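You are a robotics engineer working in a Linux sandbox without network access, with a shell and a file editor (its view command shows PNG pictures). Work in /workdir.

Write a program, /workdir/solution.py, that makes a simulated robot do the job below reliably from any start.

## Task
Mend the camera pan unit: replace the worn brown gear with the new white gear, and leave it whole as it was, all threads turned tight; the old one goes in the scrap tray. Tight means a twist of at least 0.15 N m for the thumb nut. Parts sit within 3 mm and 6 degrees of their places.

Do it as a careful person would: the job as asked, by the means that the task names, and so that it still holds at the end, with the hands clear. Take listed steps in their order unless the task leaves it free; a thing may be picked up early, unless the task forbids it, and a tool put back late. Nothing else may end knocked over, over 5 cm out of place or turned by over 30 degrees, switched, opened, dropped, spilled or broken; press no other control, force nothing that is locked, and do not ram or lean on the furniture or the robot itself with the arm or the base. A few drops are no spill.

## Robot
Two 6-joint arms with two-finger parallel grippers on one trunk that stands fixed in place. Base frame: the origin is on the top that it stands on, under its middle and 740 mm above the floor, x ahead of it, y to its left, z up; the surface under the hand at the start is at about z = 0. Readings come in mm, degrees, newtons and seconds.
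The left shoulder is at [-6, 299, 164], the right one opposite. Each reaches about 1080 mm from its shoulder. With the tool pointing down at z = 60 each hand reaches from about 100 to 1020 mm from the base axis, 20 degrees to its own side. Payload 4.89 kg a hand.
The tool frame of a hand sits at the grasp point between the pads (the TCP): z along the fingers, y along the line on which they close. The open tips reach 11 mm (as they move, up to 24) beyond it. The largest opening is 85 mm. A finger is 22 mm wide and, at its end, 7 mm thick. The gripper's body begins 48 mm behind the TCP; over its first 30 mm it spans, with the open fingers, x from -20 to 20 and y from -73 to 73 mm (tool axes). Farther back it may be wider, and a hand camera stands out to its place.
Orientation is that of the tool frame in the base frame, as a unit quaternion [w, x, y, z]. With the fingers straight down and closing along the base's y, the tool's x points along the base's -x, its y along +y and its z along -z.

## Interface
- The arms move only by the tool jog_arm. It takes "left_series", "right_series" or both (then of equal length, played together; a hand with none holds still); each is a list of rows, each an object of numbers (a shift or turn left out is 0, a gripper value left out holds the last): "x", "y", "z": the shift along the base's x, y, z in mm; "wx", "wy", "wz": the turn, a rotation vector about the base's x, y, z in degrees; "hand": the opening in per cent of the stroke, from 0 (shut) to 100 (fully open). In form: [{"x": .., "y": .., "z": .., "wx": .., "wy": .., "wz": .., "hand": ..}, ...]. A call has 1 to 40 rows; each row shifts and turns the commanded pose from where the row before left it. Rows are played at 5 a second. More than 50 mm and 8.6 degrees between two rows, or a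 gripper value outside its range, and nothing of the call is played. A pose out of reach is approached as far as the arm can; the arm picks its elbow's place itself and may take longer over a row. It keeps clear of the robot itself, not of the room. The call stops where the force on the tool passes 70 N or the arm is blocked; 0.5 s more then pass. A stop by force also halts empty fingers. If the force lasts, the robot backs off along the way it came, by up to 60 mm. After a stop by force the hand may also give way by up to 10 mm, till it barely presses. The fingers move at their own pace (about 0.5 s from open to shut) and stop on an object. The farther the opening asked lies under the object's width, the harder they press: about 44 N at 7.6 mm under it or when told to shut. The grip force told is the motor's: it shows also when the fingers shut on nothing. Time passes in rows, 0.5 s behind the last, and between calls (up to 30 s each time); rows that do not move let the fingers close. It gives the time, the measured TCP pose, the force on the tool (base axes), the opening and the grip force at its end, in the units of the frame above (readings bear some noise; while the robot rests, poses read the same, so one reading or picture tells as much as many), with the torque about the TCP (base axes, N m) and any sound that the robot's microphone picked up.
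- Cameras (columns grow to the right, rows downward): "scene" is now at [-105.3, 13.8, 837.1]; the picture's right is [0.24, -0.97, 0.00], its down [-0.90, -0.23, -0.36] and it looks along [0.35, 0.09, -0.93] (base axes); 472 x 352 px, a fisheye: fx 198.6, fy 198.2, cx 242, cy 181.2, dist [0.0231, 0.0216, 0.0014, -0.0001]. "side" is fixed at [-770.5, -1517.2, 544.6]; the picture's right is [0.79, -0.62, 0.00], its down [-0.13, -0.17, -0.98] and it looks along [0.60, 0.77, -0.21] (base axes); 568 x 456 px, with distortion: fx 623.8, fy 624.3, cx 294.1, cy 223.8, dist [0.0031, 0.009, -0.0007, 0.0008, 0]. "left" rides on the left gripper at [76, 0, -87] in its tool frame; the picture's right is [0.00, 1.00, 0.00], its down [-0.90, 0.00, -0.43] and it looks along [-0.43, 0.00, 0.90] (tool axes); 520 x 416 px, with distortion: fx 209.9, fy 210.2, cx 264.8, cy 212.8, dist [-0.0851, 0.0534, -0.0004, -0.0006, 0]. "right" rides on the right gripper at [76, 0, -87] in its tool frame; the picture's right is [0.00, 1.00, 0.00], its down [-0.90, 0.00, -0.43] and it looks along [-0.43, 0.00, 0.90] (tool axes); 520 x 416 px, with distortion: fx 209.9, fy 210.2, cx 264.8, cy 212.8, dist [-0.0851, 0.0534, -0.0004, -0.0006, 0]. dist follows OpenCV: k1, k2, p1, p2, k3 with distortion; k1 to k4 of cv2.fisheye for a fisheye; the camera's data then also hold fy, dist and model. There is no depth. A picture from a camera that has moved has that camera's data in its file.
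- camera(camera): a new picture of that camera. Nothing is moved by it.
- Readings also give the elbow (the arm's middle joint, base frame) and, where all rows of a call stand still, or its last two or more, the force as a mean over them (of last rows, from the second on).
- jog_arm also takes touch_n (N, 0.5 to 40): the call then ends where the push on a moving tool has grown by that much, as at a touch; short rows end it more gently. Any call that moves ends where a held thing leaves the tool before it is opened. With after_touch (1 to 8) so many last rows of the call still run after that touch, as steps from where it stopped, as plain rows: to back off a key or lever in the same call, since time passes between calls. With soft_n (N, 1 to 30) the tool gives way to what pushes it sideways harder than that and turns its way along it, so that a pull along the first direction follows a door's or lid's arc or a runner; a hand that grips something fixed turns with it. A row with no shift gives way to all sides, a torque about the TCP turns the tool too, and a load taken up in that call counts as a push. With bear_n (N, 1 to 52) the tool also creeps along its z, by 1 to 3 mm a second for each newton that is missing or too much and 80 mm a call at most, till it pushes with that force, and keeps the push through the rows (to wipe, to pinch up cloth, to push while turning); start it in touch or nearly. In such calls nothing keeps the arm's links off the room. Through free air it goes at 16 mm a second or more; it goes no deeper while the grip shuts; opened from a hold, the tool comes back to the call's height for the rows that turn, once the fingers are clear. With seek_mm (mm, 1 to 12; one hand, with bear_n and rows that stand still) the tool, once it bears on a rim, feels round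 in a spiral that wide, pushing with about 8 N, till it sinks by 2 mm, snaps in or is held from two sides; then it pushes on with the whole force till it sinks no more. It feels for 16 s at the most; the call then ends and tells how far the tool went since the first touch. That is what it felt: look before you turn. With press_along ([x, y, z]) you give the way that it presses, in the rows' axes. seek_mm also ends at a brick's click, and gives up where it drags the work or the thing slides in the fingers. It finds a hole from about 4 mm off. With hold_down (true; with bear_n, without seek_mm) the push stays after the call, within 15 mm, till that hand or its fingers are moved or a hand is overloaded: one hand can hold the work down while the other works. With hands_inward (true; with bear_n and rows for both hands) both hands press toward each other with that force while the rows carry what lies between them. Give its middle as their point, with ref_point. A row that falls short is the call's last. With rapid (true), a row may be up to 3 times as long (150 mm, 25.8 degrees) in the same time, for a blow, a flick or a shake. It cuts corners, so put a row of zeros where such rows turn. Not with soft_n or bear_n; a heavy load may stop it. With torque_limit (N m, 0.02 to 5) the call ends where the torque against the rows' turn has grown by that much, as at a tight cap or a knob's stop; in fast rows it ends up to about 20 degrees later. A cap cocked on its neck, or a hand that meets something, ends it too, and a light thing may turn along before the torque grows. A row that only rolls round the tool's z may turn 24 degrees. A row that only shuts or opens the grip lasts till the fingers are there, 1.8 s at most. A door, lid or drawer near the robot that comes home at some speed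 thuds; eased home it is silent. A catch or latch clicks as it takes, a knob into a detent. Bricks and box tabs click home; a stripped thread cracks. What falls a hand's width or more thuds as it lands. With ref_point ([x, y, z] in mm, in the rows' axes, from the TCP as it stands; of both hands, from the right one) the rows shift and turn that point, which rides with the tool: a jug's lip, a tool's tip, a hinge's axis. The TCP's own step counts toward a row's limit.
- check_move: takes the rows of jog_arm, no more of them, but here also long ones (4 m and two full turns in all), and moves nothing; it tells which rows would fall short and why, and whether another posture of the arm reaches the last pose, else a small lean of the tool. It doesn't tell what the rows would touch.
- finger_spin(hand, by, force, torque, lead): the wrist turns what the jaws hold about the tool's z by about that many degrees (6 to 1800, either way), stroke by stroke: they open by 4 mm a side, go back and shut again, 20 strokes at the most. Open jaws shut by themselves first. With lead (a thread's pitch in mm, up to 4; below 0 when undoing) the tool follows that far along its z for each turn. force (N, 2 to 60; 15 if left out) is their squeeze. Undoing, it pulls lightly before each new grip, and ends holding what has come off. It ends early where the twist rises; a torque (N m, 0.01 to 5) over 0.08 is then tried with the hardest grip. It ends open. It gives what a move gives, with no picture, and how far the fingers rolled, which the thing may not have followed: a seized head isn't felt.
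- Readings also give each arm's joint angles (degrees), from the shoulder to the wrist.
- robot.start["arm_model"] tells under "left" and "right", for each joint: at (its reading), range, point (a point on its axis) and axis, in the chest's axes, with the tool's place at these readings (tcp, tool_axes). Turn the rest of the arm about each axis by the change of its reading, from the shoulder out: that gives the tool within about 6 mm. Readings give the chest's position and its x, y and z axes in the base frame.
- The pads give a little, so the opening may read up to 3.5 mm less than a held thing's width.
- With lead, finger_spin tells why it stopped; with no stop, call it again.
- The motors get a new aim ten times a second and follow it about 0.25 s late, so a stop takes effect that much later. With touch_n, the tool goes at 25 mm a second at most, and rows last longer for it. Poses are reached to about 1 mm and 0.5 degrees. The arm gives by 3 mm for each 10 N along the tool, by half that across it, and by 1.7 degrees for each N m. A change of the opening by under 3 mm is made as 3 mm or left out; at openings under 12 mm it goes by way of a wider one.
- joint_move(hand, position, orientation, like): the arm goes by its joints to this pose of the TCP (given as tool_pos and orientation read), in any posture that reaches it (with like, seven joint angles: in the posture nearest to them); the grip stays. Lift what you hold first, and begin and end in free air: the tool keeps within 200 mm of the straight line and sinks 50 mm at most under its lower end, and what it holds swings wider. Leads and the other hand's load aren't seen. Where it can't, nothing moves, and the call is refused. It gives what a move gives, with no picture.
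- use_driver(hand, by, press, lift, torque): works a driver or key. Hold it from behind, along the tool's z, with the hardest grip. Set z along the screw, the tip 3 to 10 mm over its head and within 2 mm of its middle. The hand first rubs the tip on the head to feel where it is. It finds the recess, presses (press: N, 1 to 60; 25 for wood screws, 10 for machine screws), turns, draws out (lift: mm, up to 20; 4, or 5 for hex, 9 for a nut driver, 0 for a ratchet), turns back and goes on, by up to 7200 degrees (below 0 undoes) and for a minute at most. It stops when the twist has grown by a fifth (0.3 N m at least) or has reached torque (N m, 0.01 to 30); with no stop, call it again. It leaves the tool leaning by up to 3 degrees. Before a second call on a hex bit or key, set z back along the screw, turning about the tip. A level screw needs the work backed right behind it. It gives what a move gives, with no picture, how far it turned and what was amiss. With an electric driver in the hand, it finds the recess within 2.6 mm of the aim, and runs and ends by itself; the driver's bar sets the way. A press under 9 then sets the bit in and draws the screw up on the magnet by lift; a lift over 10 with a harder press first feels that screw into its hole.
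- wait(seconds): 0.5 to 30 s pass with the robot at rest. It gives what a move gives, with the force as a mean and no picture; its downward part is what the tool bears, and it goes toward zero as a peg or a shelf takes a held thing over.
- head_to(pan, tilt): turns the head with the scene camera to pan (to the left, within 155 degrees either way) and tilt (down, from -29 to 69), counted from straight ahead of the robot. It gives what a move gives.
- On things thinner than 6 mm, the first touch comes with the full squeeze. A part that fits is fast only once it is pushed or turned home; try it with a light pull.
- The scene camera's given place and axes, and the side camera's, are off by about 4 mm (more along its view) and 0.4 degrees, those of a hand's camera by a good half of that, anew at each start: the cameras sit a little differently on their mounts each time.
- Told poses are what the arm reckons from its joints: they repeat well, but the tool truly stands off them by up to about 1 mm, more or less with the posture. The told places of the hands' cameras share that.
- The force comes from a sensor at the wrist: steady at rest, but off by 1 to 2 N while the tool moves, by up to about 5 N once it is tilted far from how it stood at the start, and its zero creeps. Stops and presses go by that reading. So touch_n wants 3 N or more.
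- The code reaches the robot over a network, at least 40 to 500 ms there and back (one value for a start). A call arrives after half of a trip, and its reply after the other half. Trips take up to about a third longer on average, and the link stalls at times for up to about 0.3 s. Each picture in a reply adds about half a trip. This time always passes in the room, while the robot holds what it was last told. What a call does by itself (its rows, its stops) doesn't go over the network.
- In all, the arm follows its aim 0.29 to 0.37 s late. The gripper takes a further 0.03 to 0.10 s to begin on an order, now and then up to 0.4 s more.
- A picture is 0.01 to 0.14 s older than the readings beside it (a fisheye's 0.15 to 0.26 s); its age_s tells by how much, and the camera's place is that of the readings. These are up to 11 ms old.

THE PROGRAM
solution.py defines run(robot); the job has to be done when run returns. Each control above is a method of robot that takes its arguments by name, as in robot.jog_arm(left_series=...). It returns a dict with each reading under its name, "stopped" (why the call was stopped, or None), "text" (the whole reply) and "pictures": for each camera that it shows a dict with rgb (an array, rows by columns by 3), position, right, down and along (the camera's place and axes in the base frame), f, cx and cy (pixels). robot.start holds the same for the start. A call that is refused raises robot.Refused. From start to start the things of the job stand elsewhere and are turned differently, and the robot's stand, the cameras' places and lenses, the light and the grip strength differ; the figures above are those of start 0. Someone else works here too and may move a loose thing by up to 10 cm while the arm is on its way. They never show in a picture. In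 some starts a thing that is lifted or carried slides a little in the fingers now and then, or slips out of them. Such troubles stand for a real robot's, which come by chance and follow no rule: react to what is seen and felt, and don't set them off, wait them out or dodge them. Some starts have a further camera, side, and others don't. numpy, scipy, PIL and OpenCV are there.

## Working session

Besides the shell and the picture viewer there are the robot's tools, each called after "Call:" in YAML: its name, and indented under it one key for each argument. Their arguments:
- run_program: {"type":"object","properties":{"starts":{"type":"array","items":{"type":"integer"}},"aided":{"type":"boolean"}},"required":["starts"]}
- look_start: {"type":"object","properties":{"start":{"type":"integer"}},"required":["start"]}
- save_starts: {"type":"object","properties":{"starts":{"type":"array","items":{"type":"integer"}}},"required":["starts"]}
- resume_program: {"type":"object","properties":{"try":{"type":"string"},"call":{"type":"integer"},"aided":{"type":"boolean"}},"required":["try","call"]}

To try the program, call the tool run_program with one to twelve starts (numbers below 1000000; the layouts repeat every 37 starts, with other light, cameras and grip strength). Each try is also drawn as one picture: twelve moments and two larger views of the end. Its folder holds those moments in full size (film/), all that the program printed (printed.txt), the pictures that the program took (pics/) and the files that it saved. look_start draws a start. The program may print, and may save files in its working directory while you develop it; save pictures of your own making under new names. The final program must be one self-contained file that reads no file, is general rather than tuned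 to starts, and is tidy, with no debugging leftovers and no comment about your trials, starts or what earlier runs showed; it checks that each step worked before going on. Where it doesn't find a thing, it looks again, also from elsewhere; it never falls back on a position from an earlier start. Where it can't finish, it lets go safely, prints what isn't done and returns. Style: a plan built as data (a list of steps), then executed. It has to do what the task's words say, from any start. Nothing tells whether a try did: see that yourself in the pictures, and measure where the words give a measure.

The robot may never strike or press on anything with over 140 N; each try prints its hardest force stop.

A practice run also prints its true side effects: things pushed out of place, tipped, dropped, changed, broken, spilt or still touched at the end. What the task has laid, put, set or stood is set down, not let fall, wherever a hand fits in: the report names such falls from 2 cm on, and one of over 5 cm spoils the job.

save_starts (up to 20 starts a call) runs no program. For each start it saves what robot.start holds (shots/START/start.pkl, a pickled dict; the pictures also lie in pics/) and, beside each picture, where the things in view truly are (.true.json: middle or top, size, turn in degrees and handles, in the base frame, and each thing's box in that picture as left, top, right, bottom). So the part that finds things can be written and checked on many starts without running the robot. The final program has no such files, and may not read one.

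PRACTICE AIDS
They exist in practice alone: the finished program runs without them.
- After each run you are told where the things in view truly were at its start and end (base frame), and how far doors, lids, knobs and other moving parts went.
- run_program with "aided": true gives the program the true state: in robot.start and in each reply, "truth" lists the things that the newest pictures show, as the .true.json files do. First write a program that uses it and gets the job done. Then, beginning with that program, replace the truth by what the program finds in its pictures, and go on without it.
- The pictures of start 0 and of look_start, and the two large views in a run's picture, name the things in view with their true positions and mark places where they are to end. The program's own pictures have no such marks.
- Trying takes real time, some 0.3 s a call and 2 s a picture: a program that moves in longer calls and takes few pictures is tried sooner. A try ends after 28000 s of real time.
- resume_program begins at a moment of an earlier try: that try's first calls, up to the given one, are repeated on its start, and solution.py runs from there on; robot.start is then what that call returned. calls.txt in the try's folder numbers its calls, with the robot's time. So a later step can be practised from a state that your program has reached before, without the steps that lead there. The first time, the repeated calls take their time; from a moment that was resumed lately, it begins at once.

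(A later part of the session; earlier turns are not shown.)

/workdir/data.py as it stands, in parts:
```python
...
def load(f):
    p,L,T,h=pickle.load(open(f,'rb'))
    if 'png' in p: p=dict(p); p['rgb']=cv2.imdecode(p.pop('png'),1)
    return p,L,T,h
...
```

View /workdir/v/a.png

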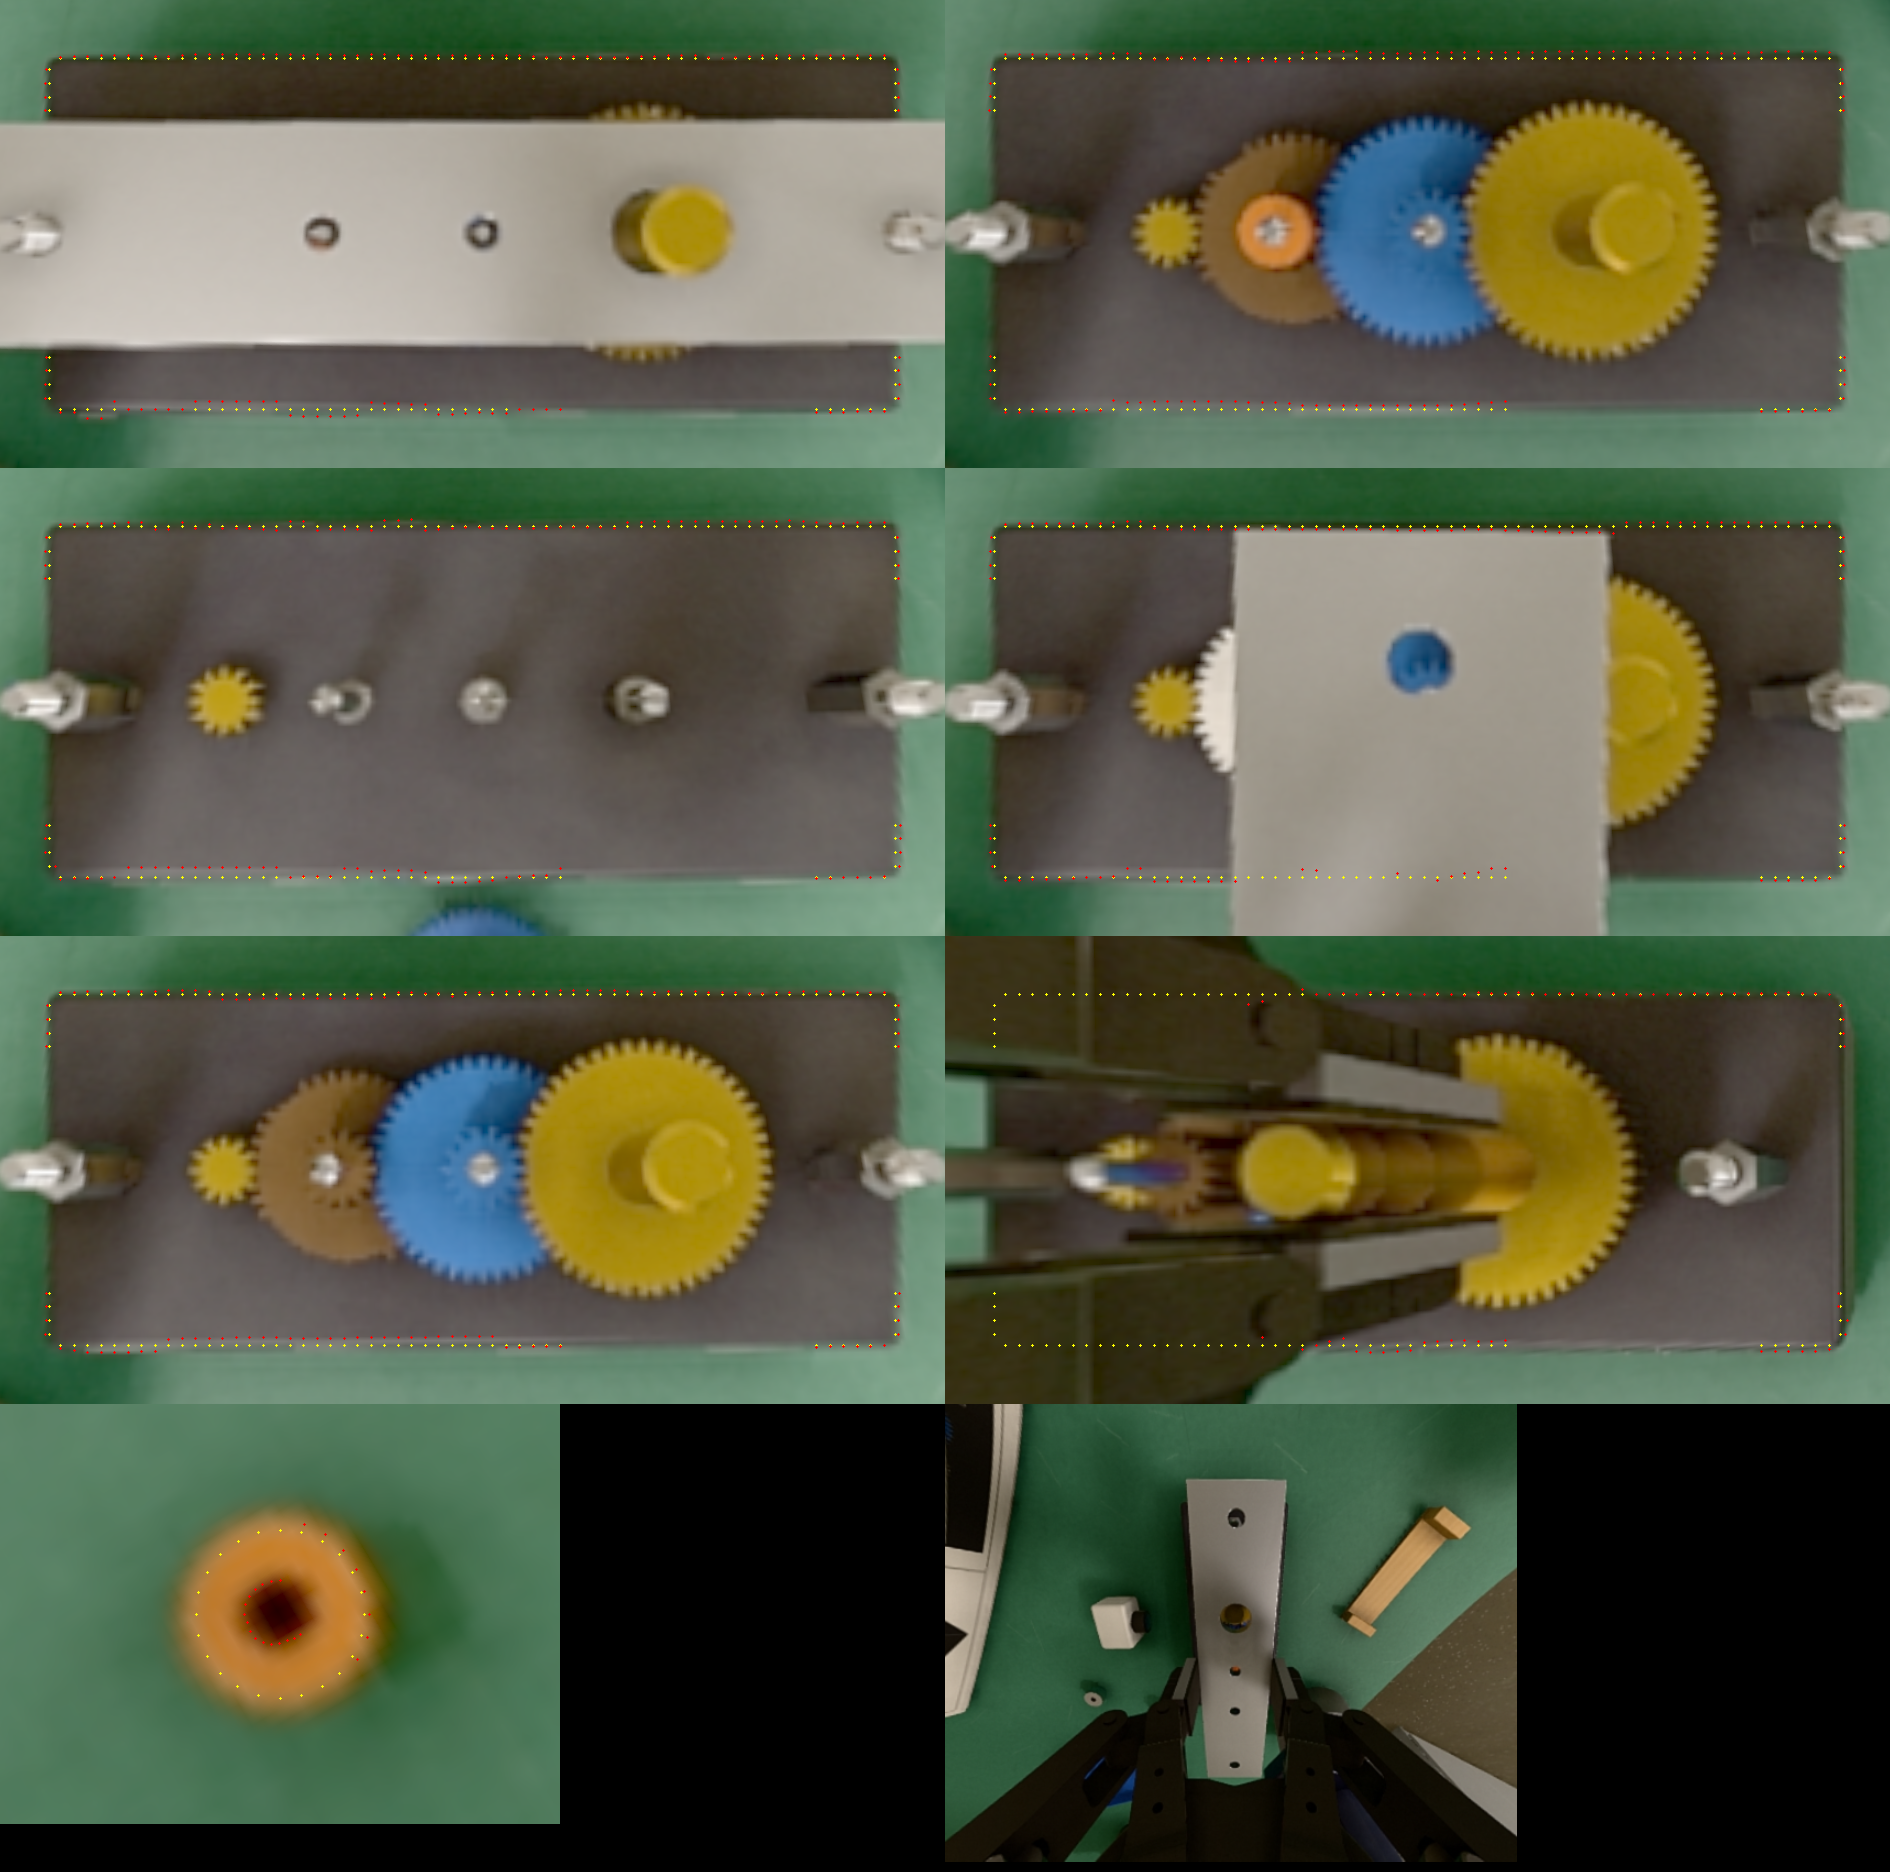

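```bash
cd /workdir && python3 - <<'E'
import glob,os,pickle
fs=sorted(glob.glob('runs/020_start0/p*.pkl')); t0=os.path.getmtime(fs[0]); lt=0;lr=0;ln=0
for f in fs[::2]:
    L=pickle.load(open(f,'rb'))[1]; r=os.path.getmtime(f)-t0; n=int(os.path.basename(f)[1:4])
    print(os.path.basename(f)[:28].ljust(28),'robot %4.0f (+%3.0f) real %4.0f (+%3.0f) calls +%d'%(L['t'],L['t']-lt,r,r-lr,n-ln)); lt=L['t'];lr=r;ln=n
E
nproc; uptime
```

```text
p006_survey-.pkl             robot   14 (+ 14) real    0 (+  0) calls +6
p008_survey-.pkl             robot   14 (+  0) real    1 (+  1) calls +2
p015_calibrate-.pkl          robot   25 (+ 11) real   11 (+  9) calls +7
p021_calibrate-.pkl          robot   30 (+  6) real   16 (+  5) calls +6
p027_calibrate-.pkl          robot   36 (+  6) real   20 (+  4) calls +6
p036_find-pan-unit.pkl       robot   45 (+  9) real   28 (+  8) calls +9
p056_find-pan-unit.pkl       robot  243 (+198) real  252 (+224) calls +20
p076_find-pan-unit.pkl       robot  457 (+214) real  513 (+260) calls +20
p093_find-pan-unit.pkl       robot  483 (+ 26) real  535 (+ 22) calls +17
p110_find-pan-unit.pkl       robot  512 (+ 29) real  563 (+ 28) calls +17
p127_find-pan-unit.pkl       robot  539 (+ 27) real  582 (+ 19) calls +17
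p144_find-pan-unit.pkl       robot  564 (+ 25) real  600 (+ 18) calls +17
p161_find-pan-unit.pkl       robot  594 (+ 31) real  622 (+ 22) calls +17
p176_find-worn-brown-gear.pk robot  614 (+ 20) real  637 (+ 15) calls +15
p191_find-pan-unit.pkl       robot  638 (+ 24) real  651 (+ 15) calls +15
p209_calibrate-.pkl          robot  672 (+ 34) real  671 (+ 20) calls +18
p215_calibrate-.pkl          robot  679 (+  8) real  676 (+  5) calls +6
p222_find-new-white-gear.pkl robot  685 (+  6) real  680 (+  4) calls +7
p236_find-pan-unit.pkl       robot  704 (+ 19) real  694 (+ 14) calls +14
p260_find-blue-gear.pkl      robot  742 (+ 38) real  719 (+ 25) calls +24
p274_find-blue-gear.pkl      robot  760 (+ 18) real  729 (+ 10) calls +14
p288_find-pan-unit.pkl       robot  780 (+ 19) real  742 (+ 14) calls +14
p310_find-pan-unit.pkl       robot  826 (+ 46) real  776 (+ 34) calls +22
p323_find-spacer.pkl         robot  850 (+ 24) real  799 (+ 23) calls +13
p331_find-spacer.pkl         robot  856 (+  6) real  804 (+  5) calls +8
p339_find-spacer.pkl         robot  863 (+  6) real  809 (+  5) calls +8
p347_find-spacer.pkl         robot  869 (+  6) real  813 (+  5) calls +8
p384_find-spacer.pkl         robot  929 (+ 60) real  852 (+ 39) calls +37
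p398_find-pan-unit.pkl       robot  948 (+ 19) real  866 (+ 14) calls +14
p419_find-pan-unit.pkl       robot  988 (+ 40) real  891 (+ 26) calls +21
p432_find-bearing-plate.pkl  robot 1010 (+ 22) real  915 (+ 24) calls +13
p440_find-bearing-plate.pkl  robot 1018 (+  8) real  921 (+  6) calls +8
p449_find-bearing-plate.pkl  robot 1031 (+ 13) real  929 (+  8) calls +9
p458_find-bearing-plate.pkl  robot 1044 (+ 13) real  938 (+  9) calls +9
p469_find-bearing-plate.pkl  robot 1055 (+ 10) real  945 (+  7) calls +11
p477_find-bearing-plate.pkl  robot 1062 (+  7) real  951 (+  6) calls +8
p487_find-bearing-plate.pkl  robot 1076 (+ 14) real  960 (+  9) calls +10
p495_find-bearing-plate.pkl  robot 1088 (+ 12) real  967 (+  8) calls +8
p506_find-bearing-plate.pkl  robot 1099 (+ 11) real  975 (+  8) calls +11
p516_find-bearing-plate.pkl  robot 1114 (+ 14) real  984 (+  9) calls +10
p524_find-bearing-plate.pkl  robot 1125 (+ 12) real  992 (+  8) calls +8
p534_find-bearing-plate.pkl  robot 1135 (+ 10) real  999 (+  7) calls +10
2
 13:17:27 up  2:16,  0 users,  load average: 0.06, 0.04, 0.11
```

```bash
cd /workdir && cat > held.py <<'E'
import sys,glob,pickle,numpy as np
from scipy.spatial.transform import Rotation
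for d in sys.argv[1:]:
  print(d)
  for f in sorted(glob.glob(d+'/p*.pkl')):
    p,L,T,h=pickle.load(open(f,'rb'))
    if h=='scene' or L[h+'_gripper_force']<20: continue
    P=np.array(L[h+'_tool_pos']); w,x,y,z=L[h+'_orientation']; R=Rotation.from_quat([x,y,z,w]).as_matrix()
    for t in T:
        if 'centre' in t and 'housing' not in t['name']:
            c=np.array(t['centre']); e=R.T@(c-P)
            if np.hypot(*e[:2])<14 and abs(e[2]-20)<20: print('  ',f.split('/')[-1][:4],h[0],'z%.0f'%P[2],t['name'],'off',e.round(1),'foot below tcp %.1f'%(P[2]-t['foot_top_z'][0]),'tilt',t['tilt'],'w',L[h+'_grip_width'])
E
python3 held.py runs/020_start0
```

```text
runs/020_start0
   p036 r z139 study camera off [-6.1  0.4 16.2] foot below tcp 38.2 tilt 0 w 43.9
   p056 r z122 thumb nut off [-0.6 -0.6 18.9] foot below tcp 27.9 tilt 0 w 22.0
   p076 r z123 thumb nut off [-0.1 -0.4 19. ] foot below tcp 28.0 tilt 0 w 22.0
   p093 r z103 blue gear off [ 1.8  0.  37.7] foot below tcp 48.7 tilt 0 w 40.0
   p093 r z103 bearing plate off [ 0.4  0.4 21.7] foot below tcp 25.7 tilt 0 w 40.0
   p110 r z93 orange spacer off [-0.6 -0.1 21.4] foot below tcp 25.4 tilt 0 w 13.0
   p110 r z93 worn brown gear off [-0.6 -0.1 36.4] foot below tcp 47.4 tilt 0 w 13.0
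   p127 r z108 brass output gear off [-0.2  0.2 20.6] foot below tcp 45.6 tilt 0 w 14.0
   p144 r z87 blue gear off [-0.4  0.1 21.7] foot below tcp 32.7 tilt 1 w 12.2
   p161 r z80 worn brown gear off [-0.9  0.1 22.7] foot below tcp 33.7 tilt 0 w 12.2
   p166 r z176 worn brown gear off [ 0.2 -0.5 22.9] foot below tcp 33.9 tilt 0 w 12.2
   p191 r z175 white gear off [-0.8 -0.4 21.4] foot below tcp 32.4 tilt 0 w 12.2
   p232 l z175 white gear off [-1.1  0.2 22.1] foot below tcp 33.1 tilt 0 w 12.2
   p236 l z124 white gear off [-1.5 -0.1 21.2] foot below tcp 33.2 tilt 0 w 12.2
   p284 l z175 blue gear off [-0.3  0.4 22. ] foot below tcp 34.0 tilt 0 w 12.2
   p288 l z124 blue gear off [ 0.4  0.5 22.2] foot below tcp 33.2 tilt 0 w 12.2
   p310 r z176 brass output gear off [ 0.2 -0.1 18.5] foot below tcp 44.5 tilt 1 w 14.0
   p314 r z138 brass output gear off [ 0.5 -0.7 18.8] foot below tcp 43.8 tilt 0 w 14.0
   p394 l z175 orange spacer off [-0.2 -0.1 20.9] foot below tcp 24.9 tilt 0 w 11.9
   p398 l z116 orange spacer off [-0.2 -0.1 20.3] foot below tcp 25.3 tilt 1 w 11.9
   p419 r z174 bearing plate off [ 1.1  0.  20.5] foot below tcp 23.5 tilt 0 w 40.0
   p423 r z144 bearing plate off [ 1.4  0.  20.8] foot below tcp 23.8 tilt 0 w 40.0
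```

```bash
cd /workdir && cat mk.sh && wc -l src/*.py && cat src/a_head.py src/b_arm.py
```

```text
#!/bin/bash
cd /workdir
P="src/a_head.py src/b_arm.py src/c_view.py src/d_find.py src/e_hand.py src/f_job.py"
if [ "$1" = final ]; then cat $P > solution.py; else cat $P src/dev.py src/z_dev.py $1 > solution.py; fi
cat $P > whole.py
python3 -c "import ast;ast.parse(open('solution.py').read())" && wc -l solution.py
   41 src/a_head.py
  122 src/b_arm.py
  183 src/c_view.py
  249 src/d_find.py
   55 src/dev.py
  209 src/e_hand.py
  256 src/f_job.py
   26 src/x_spin.py
   55 src/x_survey.py
   51 src/z_dev.py
 1247 total
"""Mend the camera pan unit: swap the worn brown gear for the new white one.

Lengths are in mm and angles in degrees, in the robot's base frame. The unit's own frame has
u along its row of axles (from the motor towards the output shaft) and v to the left of that.
"""
import functools
import itertools
from dataclasses import dataclass, replace

import cv2
import numpy as np
from scipy import ndimage
from scipy.optimize import least_squares
from scipy.spatial.transform import Rotation


class Trouble(Exception):
    """A step did not work out."""


class OutOfReach(Trouble):
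    """This arm has no free pose for what was asked of it."""


def wrap(angle):
    return (angle + 180.0) % 360.0 - 180.0


def along(angle):
    return np.stack([np.cos(np.radians(angle)), np.sin(np.radians(angle))], -1)


def turned(points, angle):
    """Plane points turned about the origin."""
    points = np.asarray(points, float)
    return points[..., :1] * along(angle) + points[..., 1:2] * along(angle + 90.0)


def at_height(xy, z):
    xy = np.asarray(xy, float)[..., :2]
    return np.concatenate([xy, np.broadcast_to(z, xy.shape[:-1])[..., None]], -1)


# ------------------------------------------------------------------------------------------ arms

def tool_axes(yaw):
    """Fingers straight down, closing across `yaw`; the hand camera is on the side opposite to `yaw`."""
    return Rotation.from_euler("z", yaw, degrees=True).as_matrix() @ np.diag([-1.0, 1.0, -1.0])


class Arm:
    """One arm, with the fingers always pointing down, so that a pose is a point and a yaw."""

    WRIST_OFFSET = 134.0
    TWIST_LIMIT = 168.0
    STROKE = 85.0

    def __init__(self, robot, side):
        self.robot, self.side = robot, side
        self.sign = 1.0 if side == "left" else -1.0
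        self.base = np.array(robot.start["arm_model"][side]["point"][0][:2])
        self.read(robot.start, trust=1.0)

    def read(self, reply, trust):
        """Take over a reply's readings and draw the reckoned commanded pose towards them."""
        w, x, y, z = reply[self.side + "_orientation"]
        self.pos = np.array(reply[self.side + "_tool_pos"], float)
        self.axes = Rotation.from_quat([x, y, z, w]).as_matrix()
        self.force = np.array(reply[self.side + "_wrist_force"], float)
        self.width = reply[self.side + "_grip_width"]
        self.stopped, self.text = reply["stopped"], reply["text"]
        if trust == 1.0:
            self.aim, self.aim_axes = self.pos.copy(), self.axes.copy()
        else:
            drift = Rotation.from_matrix(self.axes @ self.aim_axes.T).as_rotvec()
            self.aim = self.aim + trust * (self.pos - self.aim)
            self.aim_axes = Rotation.from_rotvec(trust * drift).as_matrix() @ self.aim_axes

    @property
    def yaw(self):
        return np.degrees(np.arctan2(-self.axes[1, 0], -self.axes[0, 0]))

    def radius(self, point):
        return np.linalg.norm(np.asarray(point)[..., :2] - self.base, axis=-1)

    def spans(self, point):
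        return (self.radius(point) > 245.0) & (self.radius(point) < 885.0)

    def heading(self, point):
        """The way the arm points when the tool is at `point`."""
        dx, dy = np.moveaxis(np.asarray(point)[..., :2] - self.base, -1, 0)
        aside = np.arcsin(self.WRIST_OFFSET / np.maximum(np.hypot(dx, dy), self.WRIST_OFFSET))
        return np.degrees(np.arctan2(dy, dx) + self.sign * aside)

    def twist(self, point, yaw):
        return wrap(yaw - self.heading(point))

    def rows_to(self, point, yaw, step):
        """Rows along a straight line, with the wrist turning the way round that it is free to."""
        twists = self.twist(self.aim, self.yaw), self.twist(point, yaw)
        for count in itertools.count(1):
            path = np.linspace(self.aim, point, count + 1)
            yaws = np.unwrap(self.heading(path), period=360) + np.linspace(*twists, count + 1)
            if np.linalg.norm(path[1] - path[0]) <= step and np.abs(np.diff(yaws)).max() <= 7.5:
                break
        axes = [self.aim_axes] + [tool_axes(a) for a in yaws[1:]]
        return [np.r_[path[i + 1] - path[i], Rotation.from_matrix(axes[i + 1] @ axes[i].T).as_rotvec(degrees=True)]
                for i in range(count)]

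    def series(self, rows, opening=None):
        extra = {} if opening is None else {"hand": 100.0 * opening / self.STROKE}
        return {self.side + "_series": [dict(zip(("x", "y", "z", "wx", "wy", "wz"), map(float, row)), **extra)
                                        for row in rows]}

    def play(self, rows, opening=None, **options):
        """Play rows of six numbers; tells whether they ran to their end."""
        for first in range(0, len(rows), 40):
            batch = rows[first:first + 40]
            reply = self.robot.jog_arm(**self.series(batch, opening), **options)
            for row in batch:
                self.aim = self.aim + row[:3]
                self.aim_axes = Rotation.from_rotvec(row[3:], degrees=True).as_matrix() @ self.aim_axes
            upset = reply["stopped"] or "bear_n" in options or "out of reach" in reply["text"]
            self.read(reply, trust=1.0 if upset else 0.2)
            if self.stopped:
                return False
        return True

    def move(self, point, yaw, opening=None, step=45.0, **options):
        point = np.asarray(point, float)
        done = self.play(self.rows_to(point, yaw, step), opening, **options)
        return done and np.linalg.norm(self.pos - point) < 3.0 and abs(wrap(self.yaw - yaw)) < 2.0

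    def lift_to(self, z, **options):
        """Go straight up or down; tells whether nothing stopped it."""
        step = options.pop("step", 45.0)
        count = max(int(np.ceil(abs(z - self.aim[2]) / step)), 1)
        return self.play([np.array([0, 0, (z - self.aim[2]) / count, 0, 0, 0])] * count, **options)

    def set_opening(self, opening):
        self.play([np.zeros(6)], opening)

    def press(self, force, rows=2, **options):
        self.play([np.zeros(6)] * rows, bear_n=force, **options)

    def spin(self, **options):
        self.read(self.robot.finger_spin(hand=self.side, **options), trust=1.0)

    def reaches(self, poses):
        """Whether the tool can pass through these (point, yaw) poses, by the robot's own reckoning."""
        rows, last, last_twist = [], self.aim, self.twist(self.aim, self.yaw)
        for point, yaw in poses:
            twist = self.twist(point, yaw)
            turn = wrap(self.heading(point) - self.heading(last)) + twist - last_twist
            rows.append(np.r_[point - last, 0.0, 0.0, turn])
            last, last_twist = point, twist
        return "fall short" not in self.robot.check_move(**self.series(rows))["text"]

    def rest(self, twist=0.0):
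        """Fold up over the arm's own base, out of the way of the other arm and of the head camera."""
        heading = -60.0 * self.sign
        point = at_height(self.base + turned([240.0, -self.sign * self.WRIST_OFFSET], heading), 680.0)
        return self.move(point, heading + twist)
```

```bash
cd /workdir && cat src/c_view.py src/d_find.py
```

```text
# -------------------------------------------------------------------------------------- pictures

@dataclass(frozen=True)
class Pose:
    """Where an upright thing stands: its axis, its turn and the height of its foot."""
    x: float
    y: float
    yaw: float = 0.0
    z: float = 0.0

    @property
    def xy(self):
        return np.array([self.x, self.y])

    def place(self, points):
        points = np.asarray(points, float)
        return at_height(turned(points[..., :2], self.yaw) + self.xy, points[..., 2] + self.z)

    def local(self, points):
        return turned(np.asarray(points, float)[..., :2] - self.xy, -self.yaw)


# Colours as log(red / green) and log(blue / green), counted from the colour of the mat.
PALETTE = [("mat", 0.0, 0.0), ("mat", -0.3, -0.3), ("grey", 0.72, 0.25), ("blue", -0.4, 1.05), ("red", 2.1, -0.25),
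           ("brown", 1.0, -0.25), ("brown", 1.3, -0.8), ("brown", 1.7, -1.15), ("brass", 1.1, -2.2)]


class View:
    """A picture with its camera: `axes` has the picture's right, down and line of sight as rows."""

    def __init__(self, picture):
        self.lens = picture
        self.rgb = picture["rgb"].astype(np.float32)
        self.position = np.array(picture["position"], float)
        self.axes = np.array([picture["right"], picture["down"], picture["along"]], float)
        self.zoom = np.ones(3)

    def colours(self):
        """An image for each named colour: one where the picture has it."""
        red, green, blue = np.moveaxis(np.log(cv2.GaussianBlur(self.rgb, (0, 0), 0.8) + 10), -1, 0)
        tone = np.stack([red - green, blue - green, green], -1)
        greenish = (tone[..., 0] < -0.25) & (np.abs(tone[..., 1] + 0.45) < 0.42) & (green > 3.4)
        if greenish.sum() < 500:
            raise Trouble("the mat is not in the picture")
        mat = np.median(tone[greenish], axis=0)
        hue, light = (tone[..., :2] - mat[:2]) * 0.72 / (0.05 - mat[0]), green - mat[2]
        nearest = np.argmin([np.linalg.norm(hue - shade, axis=-1) for _, *shade in PALETTE], axis=0)
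        names = np.array([name for name, *_ in PALETTE])
        masks = {name: (names == name)[nearest] for name in names}
        masks["light"], masks["dark"] = masks["grey"] & (light > -0.3), (masks["grey"] | masks["brown"]) & (light < -0.3)
        return {name: mask.astype(np.float32) for name, mask in masks.items()}

    def rays(self, points):
        return (points - self.position) @ self.axes.T * self.zoom

    def on_plane(self, rays, z):
        way = rays / self.zoom @ self.axes
        return self.position + way * ((z - self.position[2]) / way[..., 2])[..., None]

    def pixels(self, points):
        lens, k = self.lens, self.lens["dist"]
        ray = self.rays(points)
        x, y = np.moveaxis(ray[..., :2] / np.maximum(ray[..., 2:], 1e-3), -1, 0)
        r2 = np.minimum(x * x + y * y, 1e4)
        if lens["model"] == "fisheye":
            angle = np.arctan(np.sqrt(r2))
            gain = angle * np.polyval([*k[::-1], 1.0], angle ** 2) / np.maximum(np.sqrt(r2), 1e-9)
            x, y = x * gain, y * gain
        else:
            gain = 1 + r2 * (k[0] + r2 * (k[1] + r2 * k[4]))
            x, y = (x * gain + 2 * k[2] * x * y + k[3] * (r2 + 2 * x * x),
                    y * gain + 2 * k[3] * x * y + k[2] * (r2 + 2 * y * y))
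        return np.stack([lens["f"] * x + lens["cx"], lens["fy"] * y + lens["cy"]], -1)

    def sample(self, points, image=None):
        """What the picture (or an image laid over it) shows at these points; NaN outside it."""
        image = self.rgb if image is None else image
        pixels = np.clip(self.pixels(points), -9, 9999).astype(np.float32).reshape(len(points), -1, 2)
        values = cv2.remap(image, pixels, None, cv2.INTER_LINEAR, borderValue=(np.nan,) * 4)
        return values.reshape(points.shape[:-1] + image.shape[2:])


class HandView(View):
    """A hand camera's picture, placed from the tool's pose and the camera's mount.

    A mount is seven numbers: how the camera is shifted and turned from where it is meant to sit
    on the tool, and by how many per cent its focal length differs.
    """

    SEAT = np.array([76.0, 0.0, -87.0])
    SEAT_AXES = Rotation.from_euler("y", -25.5, degrees=True).apply([[0, 1, 0], [-1, 0, 0], [0, 0, 1]])
    MOUNT_SPREAD = np.array([1.8, 1.8, 2.4, 0.25, 0.25, 0.25, 0.5])

    def __init__(self, picture, tool_pos, mount):
        super().__init__(picture)
        self.tool_pos, self.told_axes = tool_pos, self.axes
        self.remount(mount)

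    def remount(self, mount):
        self.position = self.tool_pos + self.told_axes.T @ self.SEAT_AXES @ (self.SEAT + mount[:3])
        self.axes = Rotation.from_rotvec(mount[3:6], degrees=True).as_matrix() @ self.told_axes
        self.zoom = np.array([1 + mount[6] / 100, 1 + mount[6] / 100, 1.0])


# An outline is an array of short edge pieces in a thing's own frame: x, y, z, outward nx, ny.

def rectangle(length, width, z, corner=3.0, centre=(0.0, 0.0), pitch=4.0):
    pieces = []
    for side, (half, depth) in enumerate([(width / 2, length / 2), (length / 2, width / 2)] * 2):
        span = half - corner - pitch / 2
        for t in np.linspace(-span, span, max(2, round(2 * span / pitch) + 1)):
            pieces.append([*(turned([depth, t], 90 * side) + centre), z, *along(90 * side)])
    return np.array(pieces)


def circle(diameter, z, centre=(0.0, 0.0), count=24):
    outward = along(np.arange(count) * 360.0 / count)
    return np.c_[outward * diameter / 2 + centre, np.full(count, z), outward]


def find_edges(view, outline, pose, reach, smear=2.0):
    """The strongest edge within `reach` of each piece: the pieces that have one, and its rays."""
    step = 0.2
    offsets = np.arange(-reach - 2.0, reach + 2.01, step)
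    points, outward = pose.place(outline[:, :3]), at_height(turned(outline[:, 3:], pose.yaw), 0.0)
    sideways = np.cross([0.0, 0.0, 1.0], outward)
    grid = (points[:, None, None] + offsets[:, None, None] * outward[:, None, None]
            + np.linspace(-smear, smear, 5)[:, None] * sideways[:, None, None])
    profile = view.sample(grid).mean(2)
    slope = ndimage.gaussian_filter1d(np.nan_to_num(profile), 0.55 / step, axis=1, order=1) / step
    strength = np.linalg.norm(slope, axis=2)
    peak = 10 + strength[:, 10:-10].argmax(1)
    before, top, after = (strength[np.arange(len(peak)), peak + i] for i in (-1, 0, 1))
    found = np.isfinite(profile).all((1, 2)) & (top > np.maximum(before, after)) & (top > 2.0)
    shift = offsets[peak] + step * 0.5 * (before - after) / np.minimum(before - 2 * top + after, -1e-6)
    return outline[found], view.rays(points + shift[:, None] * outward)[found]


def misfit(view, pieces, rays, pose):
    """How far outside its piece of the outline each found edge lies."""
    seen = pose.local(view.on_plane(rays, pieces[:, 2] + pose.z))
    return ((seen - pieces[:, :2]) * pieces[:, 3:]).sum(1)


def fit_outline(view, outline, pose, reach=6.0, turns=True):
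    """Refine a pose on a picture's edges; also gives the share of the outline that was confirmed."""
    guess = np.array([pose.x, pose.y, pose.yaw, 0.0])
    for reach in (reach, reach / 2, 1.5):
        pieces, rays = find_edges(view, outline, Pose(*guess[:3], pose.z), reach)
        start = guess.copy()

        def errors(p):
            held = (p - [*start[:3], 0.0]) * [0.02, 0.02, 0.02 if turns else 100.0, 0.5]
            return np.r_[misfit(view, pieces, rays, Pose(*p[:3], pose.z)) - p[3], held]

        solution = least_squares(errors, guess, loss="cauchy", f_scale=reach / 6)
        guess = solution.x
    return Pose(*guess[:3], pose.z), (np.abs(solution.fun[:-4]) < 0.6).sum() / len(outline)


def fit_mount(views, outline, pose):
    """The camera mount that makes pictures from several sides agree on an outline, and its pose."""
    poses = [fit_outline(view, outline, pose)[0] for view in views]
    guess = np.r_[np.zeros(7), pose.x, pose.y, pose.yaw, 0.0]
    for reach in (2.0, 1.2):
        edges = [find_edges(view, outline, seen, reach) for view, seen in zip(views, poses)]

        def errors(p):
            for view in views:
                view.remount(p[:7])
            misfits = [misfit(view, *found, Pose(*p[7:10])) - p[10] for view, found in zip(views, edges)]
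            return np.concatenate([0.5 * p[:7] / HandView.MOUNT_SPREAD, [0.3 * p[10]], *misfits])

        for loss in ("soft_l1", "cauchy"):
            guess = least_squares(errors, guess, loss=loss, f_scale=0.3).x
        typical_error = np.median(np.abs(errors(guess)))
        poses = [Pose(*guess[7:10])] * len(views)
    if typical_error > 0.5:
        raise Trouble("the pictures of the unit do not agree with each other")
    return guess[:7], poses[0]


# ------------------------------------------------------------------------- the things of the job

@dataclass(frozen=True)
class Box:
    """A rectangle in a thing's own frame, or the band of width `band` around it."""
    length: float
    width: float
    u: float = 0.0
    v: float = 0.0
    band: float = 0.0

    @property
    def reach(self):
        return np.hypot(abs(self.u) + self.length / 2, abs(self.v) + self.width / 2) + self.band

    @property
    def discs(self):
        """A row of (u, v, radius) that covers it."""
        ends = (self.length - self.width / 2) / 2
        return [(self.u + u, self.v, 0.6 * self.width) for u in np.linspace(-ends, ends, 2 + int(ends / 13))]

    def distance(self, points):
        beyond = np.abs(points - [self.u, self.v]) - [self.length / 2, self.width / 2]
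        return np.linalg.norm(np.maximum(beyond, 0), axis=-1)

    def covers(self, points):
        distance = self.distance(points)
        return (distance > 0) & (distance <= self.band) if self.band else distance == 0


@dataclass(frozen=True)
class Disc:
    """A disc in a thing's own frame, or the band of width `band` around it."""
    diameter: float
    u: float = 0.0
    v: float = 0.0
    band: float = 0.0

    @property
    def reach(self):
        return np.hypot(self.u, self.v) + self.diameter / 2 + self.band

    @property
    def discs(self):
        return [(self.u, self.v, self.diameter / 2)]

    def distance(self, points):
        return np.maximum(np.linalg.norm(points - [self.u, self.v], axis=-1) - self.diameter / 2, 0)

    covers = Box.covers


@dataclass(frozen=True, eq=False)
class Thing:
    """The room that a thing takes up and how it looks, in its own frame."""
    name: str
    blocks: list            # (area, top)
    pattern: list           # (colours, height, area, weight): how it is told from other things
    period: float           # the turn after which it looks the same again; 0 if it is round
    outline: object         # its sharp edges, by which it is measured

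    @property
    def height(self):
        return max(top for _, top in self.blocks)


@dataclass(frozen=True, eq=False)
class Part(Thing):
    """A part of the unit, which sits on a pin: an axle, a stud or the output shaft."""
    u: float                # where its pin stands along the unit
    pin: float              # height of the pin's tip
    rest: float             # height of its foot when it lies loosely on the pin
    seat: float             # height of its foot when it is home
    grip: float             # height of the TCP above its foot
    width: float            # what the fingers read when they hold it
    opening: float          # the opening with which they come and go
    turns: tuple            # yaws of the hand against the unit at which there is room for the fingers
    fit: str = "loose"      # or "thread" or "snap"


def tray(name, colour):
    rims = [Box(140, 4, v=v) for v in (-58, 58)] + [Box(4, 120, u=u) for u in (-68, 68)]
    pattern = [(colour, 12, Box(140, 120), 1.0), (colour, 12, Box(146, 126, band=16), -0.7),
               ("mat", 0, Box(156, 136, band=20), 0.3)]
    return Thing(name, [(rim, 18) for rim in rims], pattern, 180, None)


def round_part(name, colours, diameter, face, height, **placing):
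    """A part that shows a disc of one colour at the height `face`."""
    pattern = [(colours, face, Disc(diameter - 3), 1.0), (colours, face, Disc(diameter + 5, band=6), -1.0)]
    return Part(name, [(Disc(diameter), height)], pattern, 0, circle(diameter - 1, face), **placing)


def gear(name, colours, diameter, u, seat, height=22, grip=33, width=12):
    return round_part(name, colours, diameter, 5, height, u=u, pin=83, rest=seat, seat=seat, grip=grip, width=width,
                      opening=30, turns=ACROSS)


def nut(name, u):
    return round_part(name, "light", 22, 18, 18, u=u, pin=96, rest=89.5, seat=83, grip=29.6, width=21.8, opening=34,
                      turns=tuple(range(0, 360, 30)), fit="thread")


def housing_outline():
    """The housing's top edges, less those that the plate or the study camera's lens may hide."""
    pieces = rectangle(188, 78, 44, corner=1, pitch=3)
    u, v = pieces[:, :2].T
    return pieces[(np.abs(v) > 27) & ~((u > 20) & (u < 75) & (v < 0))]


ACROSS = (0, 20, -20, 40, -40, 180, 160, -160, 140, -140)
LEAFLET_LEAN = 0.49
TRAY_FLOOR = 4.0

UNIT = Thing("pan unit", [(Box(190, 80), 44), (Box(170, 16), 96)],
             [("mat", 44, Box(190, 80), -1.0), ("mat", 30, Box(200, 90, band=15), 0.5),
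              ("dark", 44, Box(186, 10, v=33), 0.5), ("dark", 44, Box(186, 10, v=-33), 0.5)],
             360, housing_outline())
WHOLE_UNIT = UNIT.pattern + [("light", 84, Box(180, 36), 1.0), ("light", 144, Box(40, 30, u=33), 0.3)]
SPARES_TRAY, SCRAP_TRAY = tray("spares tray", "blue"), tray("scrap tray", "red")
LEAFLET = Thing("leaflet", [(Box(440, 220, v=98 + LEAFLET_LEAN * (top - 45)), top) for top in range(45, 271, 45)],
                [("mat", 0, Box(420, 90, v=50), -1.0), ("mat", 0, Box(420, 30, v=-20), 1.0),
                 ("light", 0, Box(420, 24, v=16), 0.5), ("light", 180, Box(420, 24, v=180 * LEAFLET_LEAN), 0.5),
                 ("mat", 0, Box(24, 60, u=228, v=30), 0.3), ("mat", 0, Box(24, 60, u=-228, v=30), 0.3)],
                360, None)
ROBOT = Thing("robot", [(Box(150, 60, u=-5), 100), (Disc(116), 55), (Disc(44, u=-20), 900),
                        (Disc(160, u=60, v=420), 230), (Disc(160, u=60, v=-420), 230)], [], 360, None)

WORN_GEAR = gear("worn brown gear", "brown", 40, u=-27, seat=46)
NEW_GEAR = gear("new white gear", "light", 40, u=-27, seat=46)
BLUE_GEAR = gear("blue gear", "blue", 44, u=2, seat=54)
BRASS_GEAR = gear("brass output gear", "brass", 48, u=33, seat=62, height=50, grip=45, width=14)
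SPACER = round_part("spacer", "brown red", 13, 9, 9, u=-27, pin=83, rest=68, seat=68, grip=25.5, width=13,
                    opening=28, turns=ACROSS)
MOTOR_NUT, OUTPUT_NUT = nut("thumb nut at the motor end", -78), nut("thumb nut at the output end", 78)
PLATE = Part("bearing plate", [(Box(184, 40), 6)],
             [("light", 6, Box(180, 36), 1.0), ("light", 6, Box(188, 44, band=8), -0.7),
              ("light", 6, Disc(9, u=33), -0.2), ("light", 6, Disc(9, u=-33, v=8), 0.2)],
             360, rectangle(184, 40, 6, corner=2, pitch=3),
             u=0, pin=112, rest=78, seat=78, grip=24, width=40, opening=55, turns=(0, 180))
STUDY_CAMERA = Part("study camera", [(Box(46, 46, v=-6), 43)],
                    [("light", 43, Box(42, 30), 1.0), ("light", 43, Box(48, 36, band=6), -0.7),
                     ("dark", 32, Box(16, 8, v=-23), 0.4)],
                    360, rectangle(43, 31, 42, corner=5, pitch=3),
                    u=33, pin=112, rest=111, seat=101, grip=38, width=44, opening=64, turns=(90, -90), fit="snap")


# -------------------------------------------------------------------------------- finding things

class Chart:
    """A square grid on the bench, on which pictures are laid out as seen from above."""

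    def __init__(self, centre, half, pitch):
        self.pitch = pitch
        steps = pitch * np.arange(-np.ceil(half / pitch), np.ceil(half / pitch) + 1)
        self.points = np.stack(np.meshgrid(steps + centre[0], steps + centre[1], indexing="ij"), -1)

    def layer(self, views, colours, z):
        """How much of these colours the views show at height z; for the mat, whether any view does."""
        seen = np.array([v.sample(at_height(self.points, z), sum(v.colours[c] for c in colours.split()))
                         for v in views])
        if colours == "mat":
            return np.nan_to_num(seen).max(0)
        return np.nansum(seen, 0) / np.maximum(np.isfinite(seen).sum(0), 1)

    def value(self, layer, points):
        cells = (np.asarray(points)[..., :2] - self.points[0, 0]) / self.pitch
        return ndimage.map_coordinates(layer, np.moveaxis(cells, -1, 0), order=1)

    def match(self, views, pattern, yaws, floor=0.0, allowed=1.0):
        """The pose at which a pattern fits best, and its score, which is one for a perfect fit."""
        layers = [self.layer(views, colours, floor + z).astype(np.float32) for colours, z, _, _ in pattern]
        stencil = Chart((0, 0), max(area.reach for _, _, area, _ in pattern), self.pitch).points
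        best = None, -np.inf
        for yaw in yaws:
            score = 0.0
            for layer, (_, _, area, weight) in zip(layers, pattern):
                kernel = area.covers(turned(stencil, -yaw)).astype(np.float32)
                score += weight * cv2.filter2D(layer, -1, kernel / kernel.sum(), borderType=cv2.BORDER_CONSTANT)
            score = cv2.GaussianBlur(score, (0, 0), 0.7) * allowed / sum(max(weight, 0) for *_, weight in pattern)
            if score.max() > best[1]:
                best = Pose(*self.points[np.unravel_index(score.argmax(), score.shape)], yaw, floor), score.max()
        return best


def colour_share(view, colours, area, z, pose):
    """How much of an area, at height z of a thing at this pose, shows these colours."""
    points = Chart((0, 0), area.reach, 1.0).points
    points = pose.place(at_height(points[area.covers(points)], z))
    return np.nan_to_num(view.sample(points, sum(view.colours[c] for c in colours.split()))).mean()


class Bench:
    """What is known of where things are."""

    def __init__(self):
        self.poses = {ROBOT: Pose(0.0, 0.0)}
        self.seated = {STUDY_CAMERA, MOTOR_NUT, OUTPUT_NUT, PLATE, SPACER, BRASS_GEAR, BLUE_GEAR, WORN_GEAR}
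        self.chart = Chart((120, 0), 640, 5)
        self.bare = None

    def survey(self, views):
        """Find the large things, and how far each spot of the mat is from anything that is not mat."""
        points = self.chart.points
        off_the_arms = np.hypot(points[..., 0] - 60, np.abs(points[..., 1]) - 420) > 190
        for thing, pattern, step, allowed in [(UNIT, WHOLE_UNIT, 6, off_the_arms), (LEAFLET, LEAFLET.pattern, 4, 1.0),
                                              (SPARES_TRAY, SPARES_TRAY.pattern, 10, 1.0),
                                              (SCRAP_TRAY, SCRAP_TRAY.pattern, 10, 1.0)]:
            self.poses[thing], score = self.chart.match(views, pattern, np.arange(0, thing.period, step), 0.0, allowed)
            if score < 0.5:
                raise Trouble(f"the {thing.name} is not to be seen")
        self.poses[NEW_GEAR] = replace(self.poses[SPARES_TRAY], z=TRAY_FLOOR)
        mat = ndimage.median_filter(self.chart.layer(views, "mat", 0.0), 3) > 0.5
        self.bare = ndimage.distance_transform_edt(mat) * self.chart.pitch

    def seat(self, part):
        unit = self.poses[UNIT]
        return Pose(*(unit.xy + part.u * along(unit.yaw)), unit.yaw, part.seat)

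    def place_of(self, thing):
        return self.seat(thing) if thing in self.seated else self.poses[thing]

    def room(self, discs, ignore=()):
        """The gap that upright discs (x, y, radius, bottom) leave to everything: the least in each row."""
        gap = np.full(discs.shape[:-2], np.inf)
        for thing in (self.poses.keys() | self.seated) - set(ignore):
            pose = self.place_of(thing)
            points = pose.local(discs)
            for area, top in thing.blocks:
                gaps = np.maximum(area.distance(points) - discs[..., 2], discs[..., 3] - pose.z - top)
                gap = np.minimum(gap, gaps.min(-1))
        return gap

    def recognise(self, view, thing, pose):
        """Where a picture shows a thing: first where it is expected, then all around. None if nowhere."""
        reach = max(area.reach for _, _, area, _ in thing.pattern)
        wide = np.arange(-90, 91, 4) if thing is UNIT else np.arange(0, max(thing.period, 1), 5)
        for radius, turns, enough in [(12, [0.0], 0.7), (170, wide, 0.55)]:
            chart = Chart(pose.xy, radius + reach, 1.0 if reach < 40 else 2.5)
            allowed = np.linalg.norm(chart.points - pose.xy, axis=-1) < radius
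            for other, place in self.poses.items():
                if other is not thing and isinstance(other, Part) and isinstance(thing, Part):
                    allowed &= other.blocks[0][0].distance(place.local(chart.points)) > 0
            seen, score = chart.match([view], thing.pattern, pose.yaw + np.array(turns), pose.z, allowed)
            if score > enough:
                return seen
        return None
```

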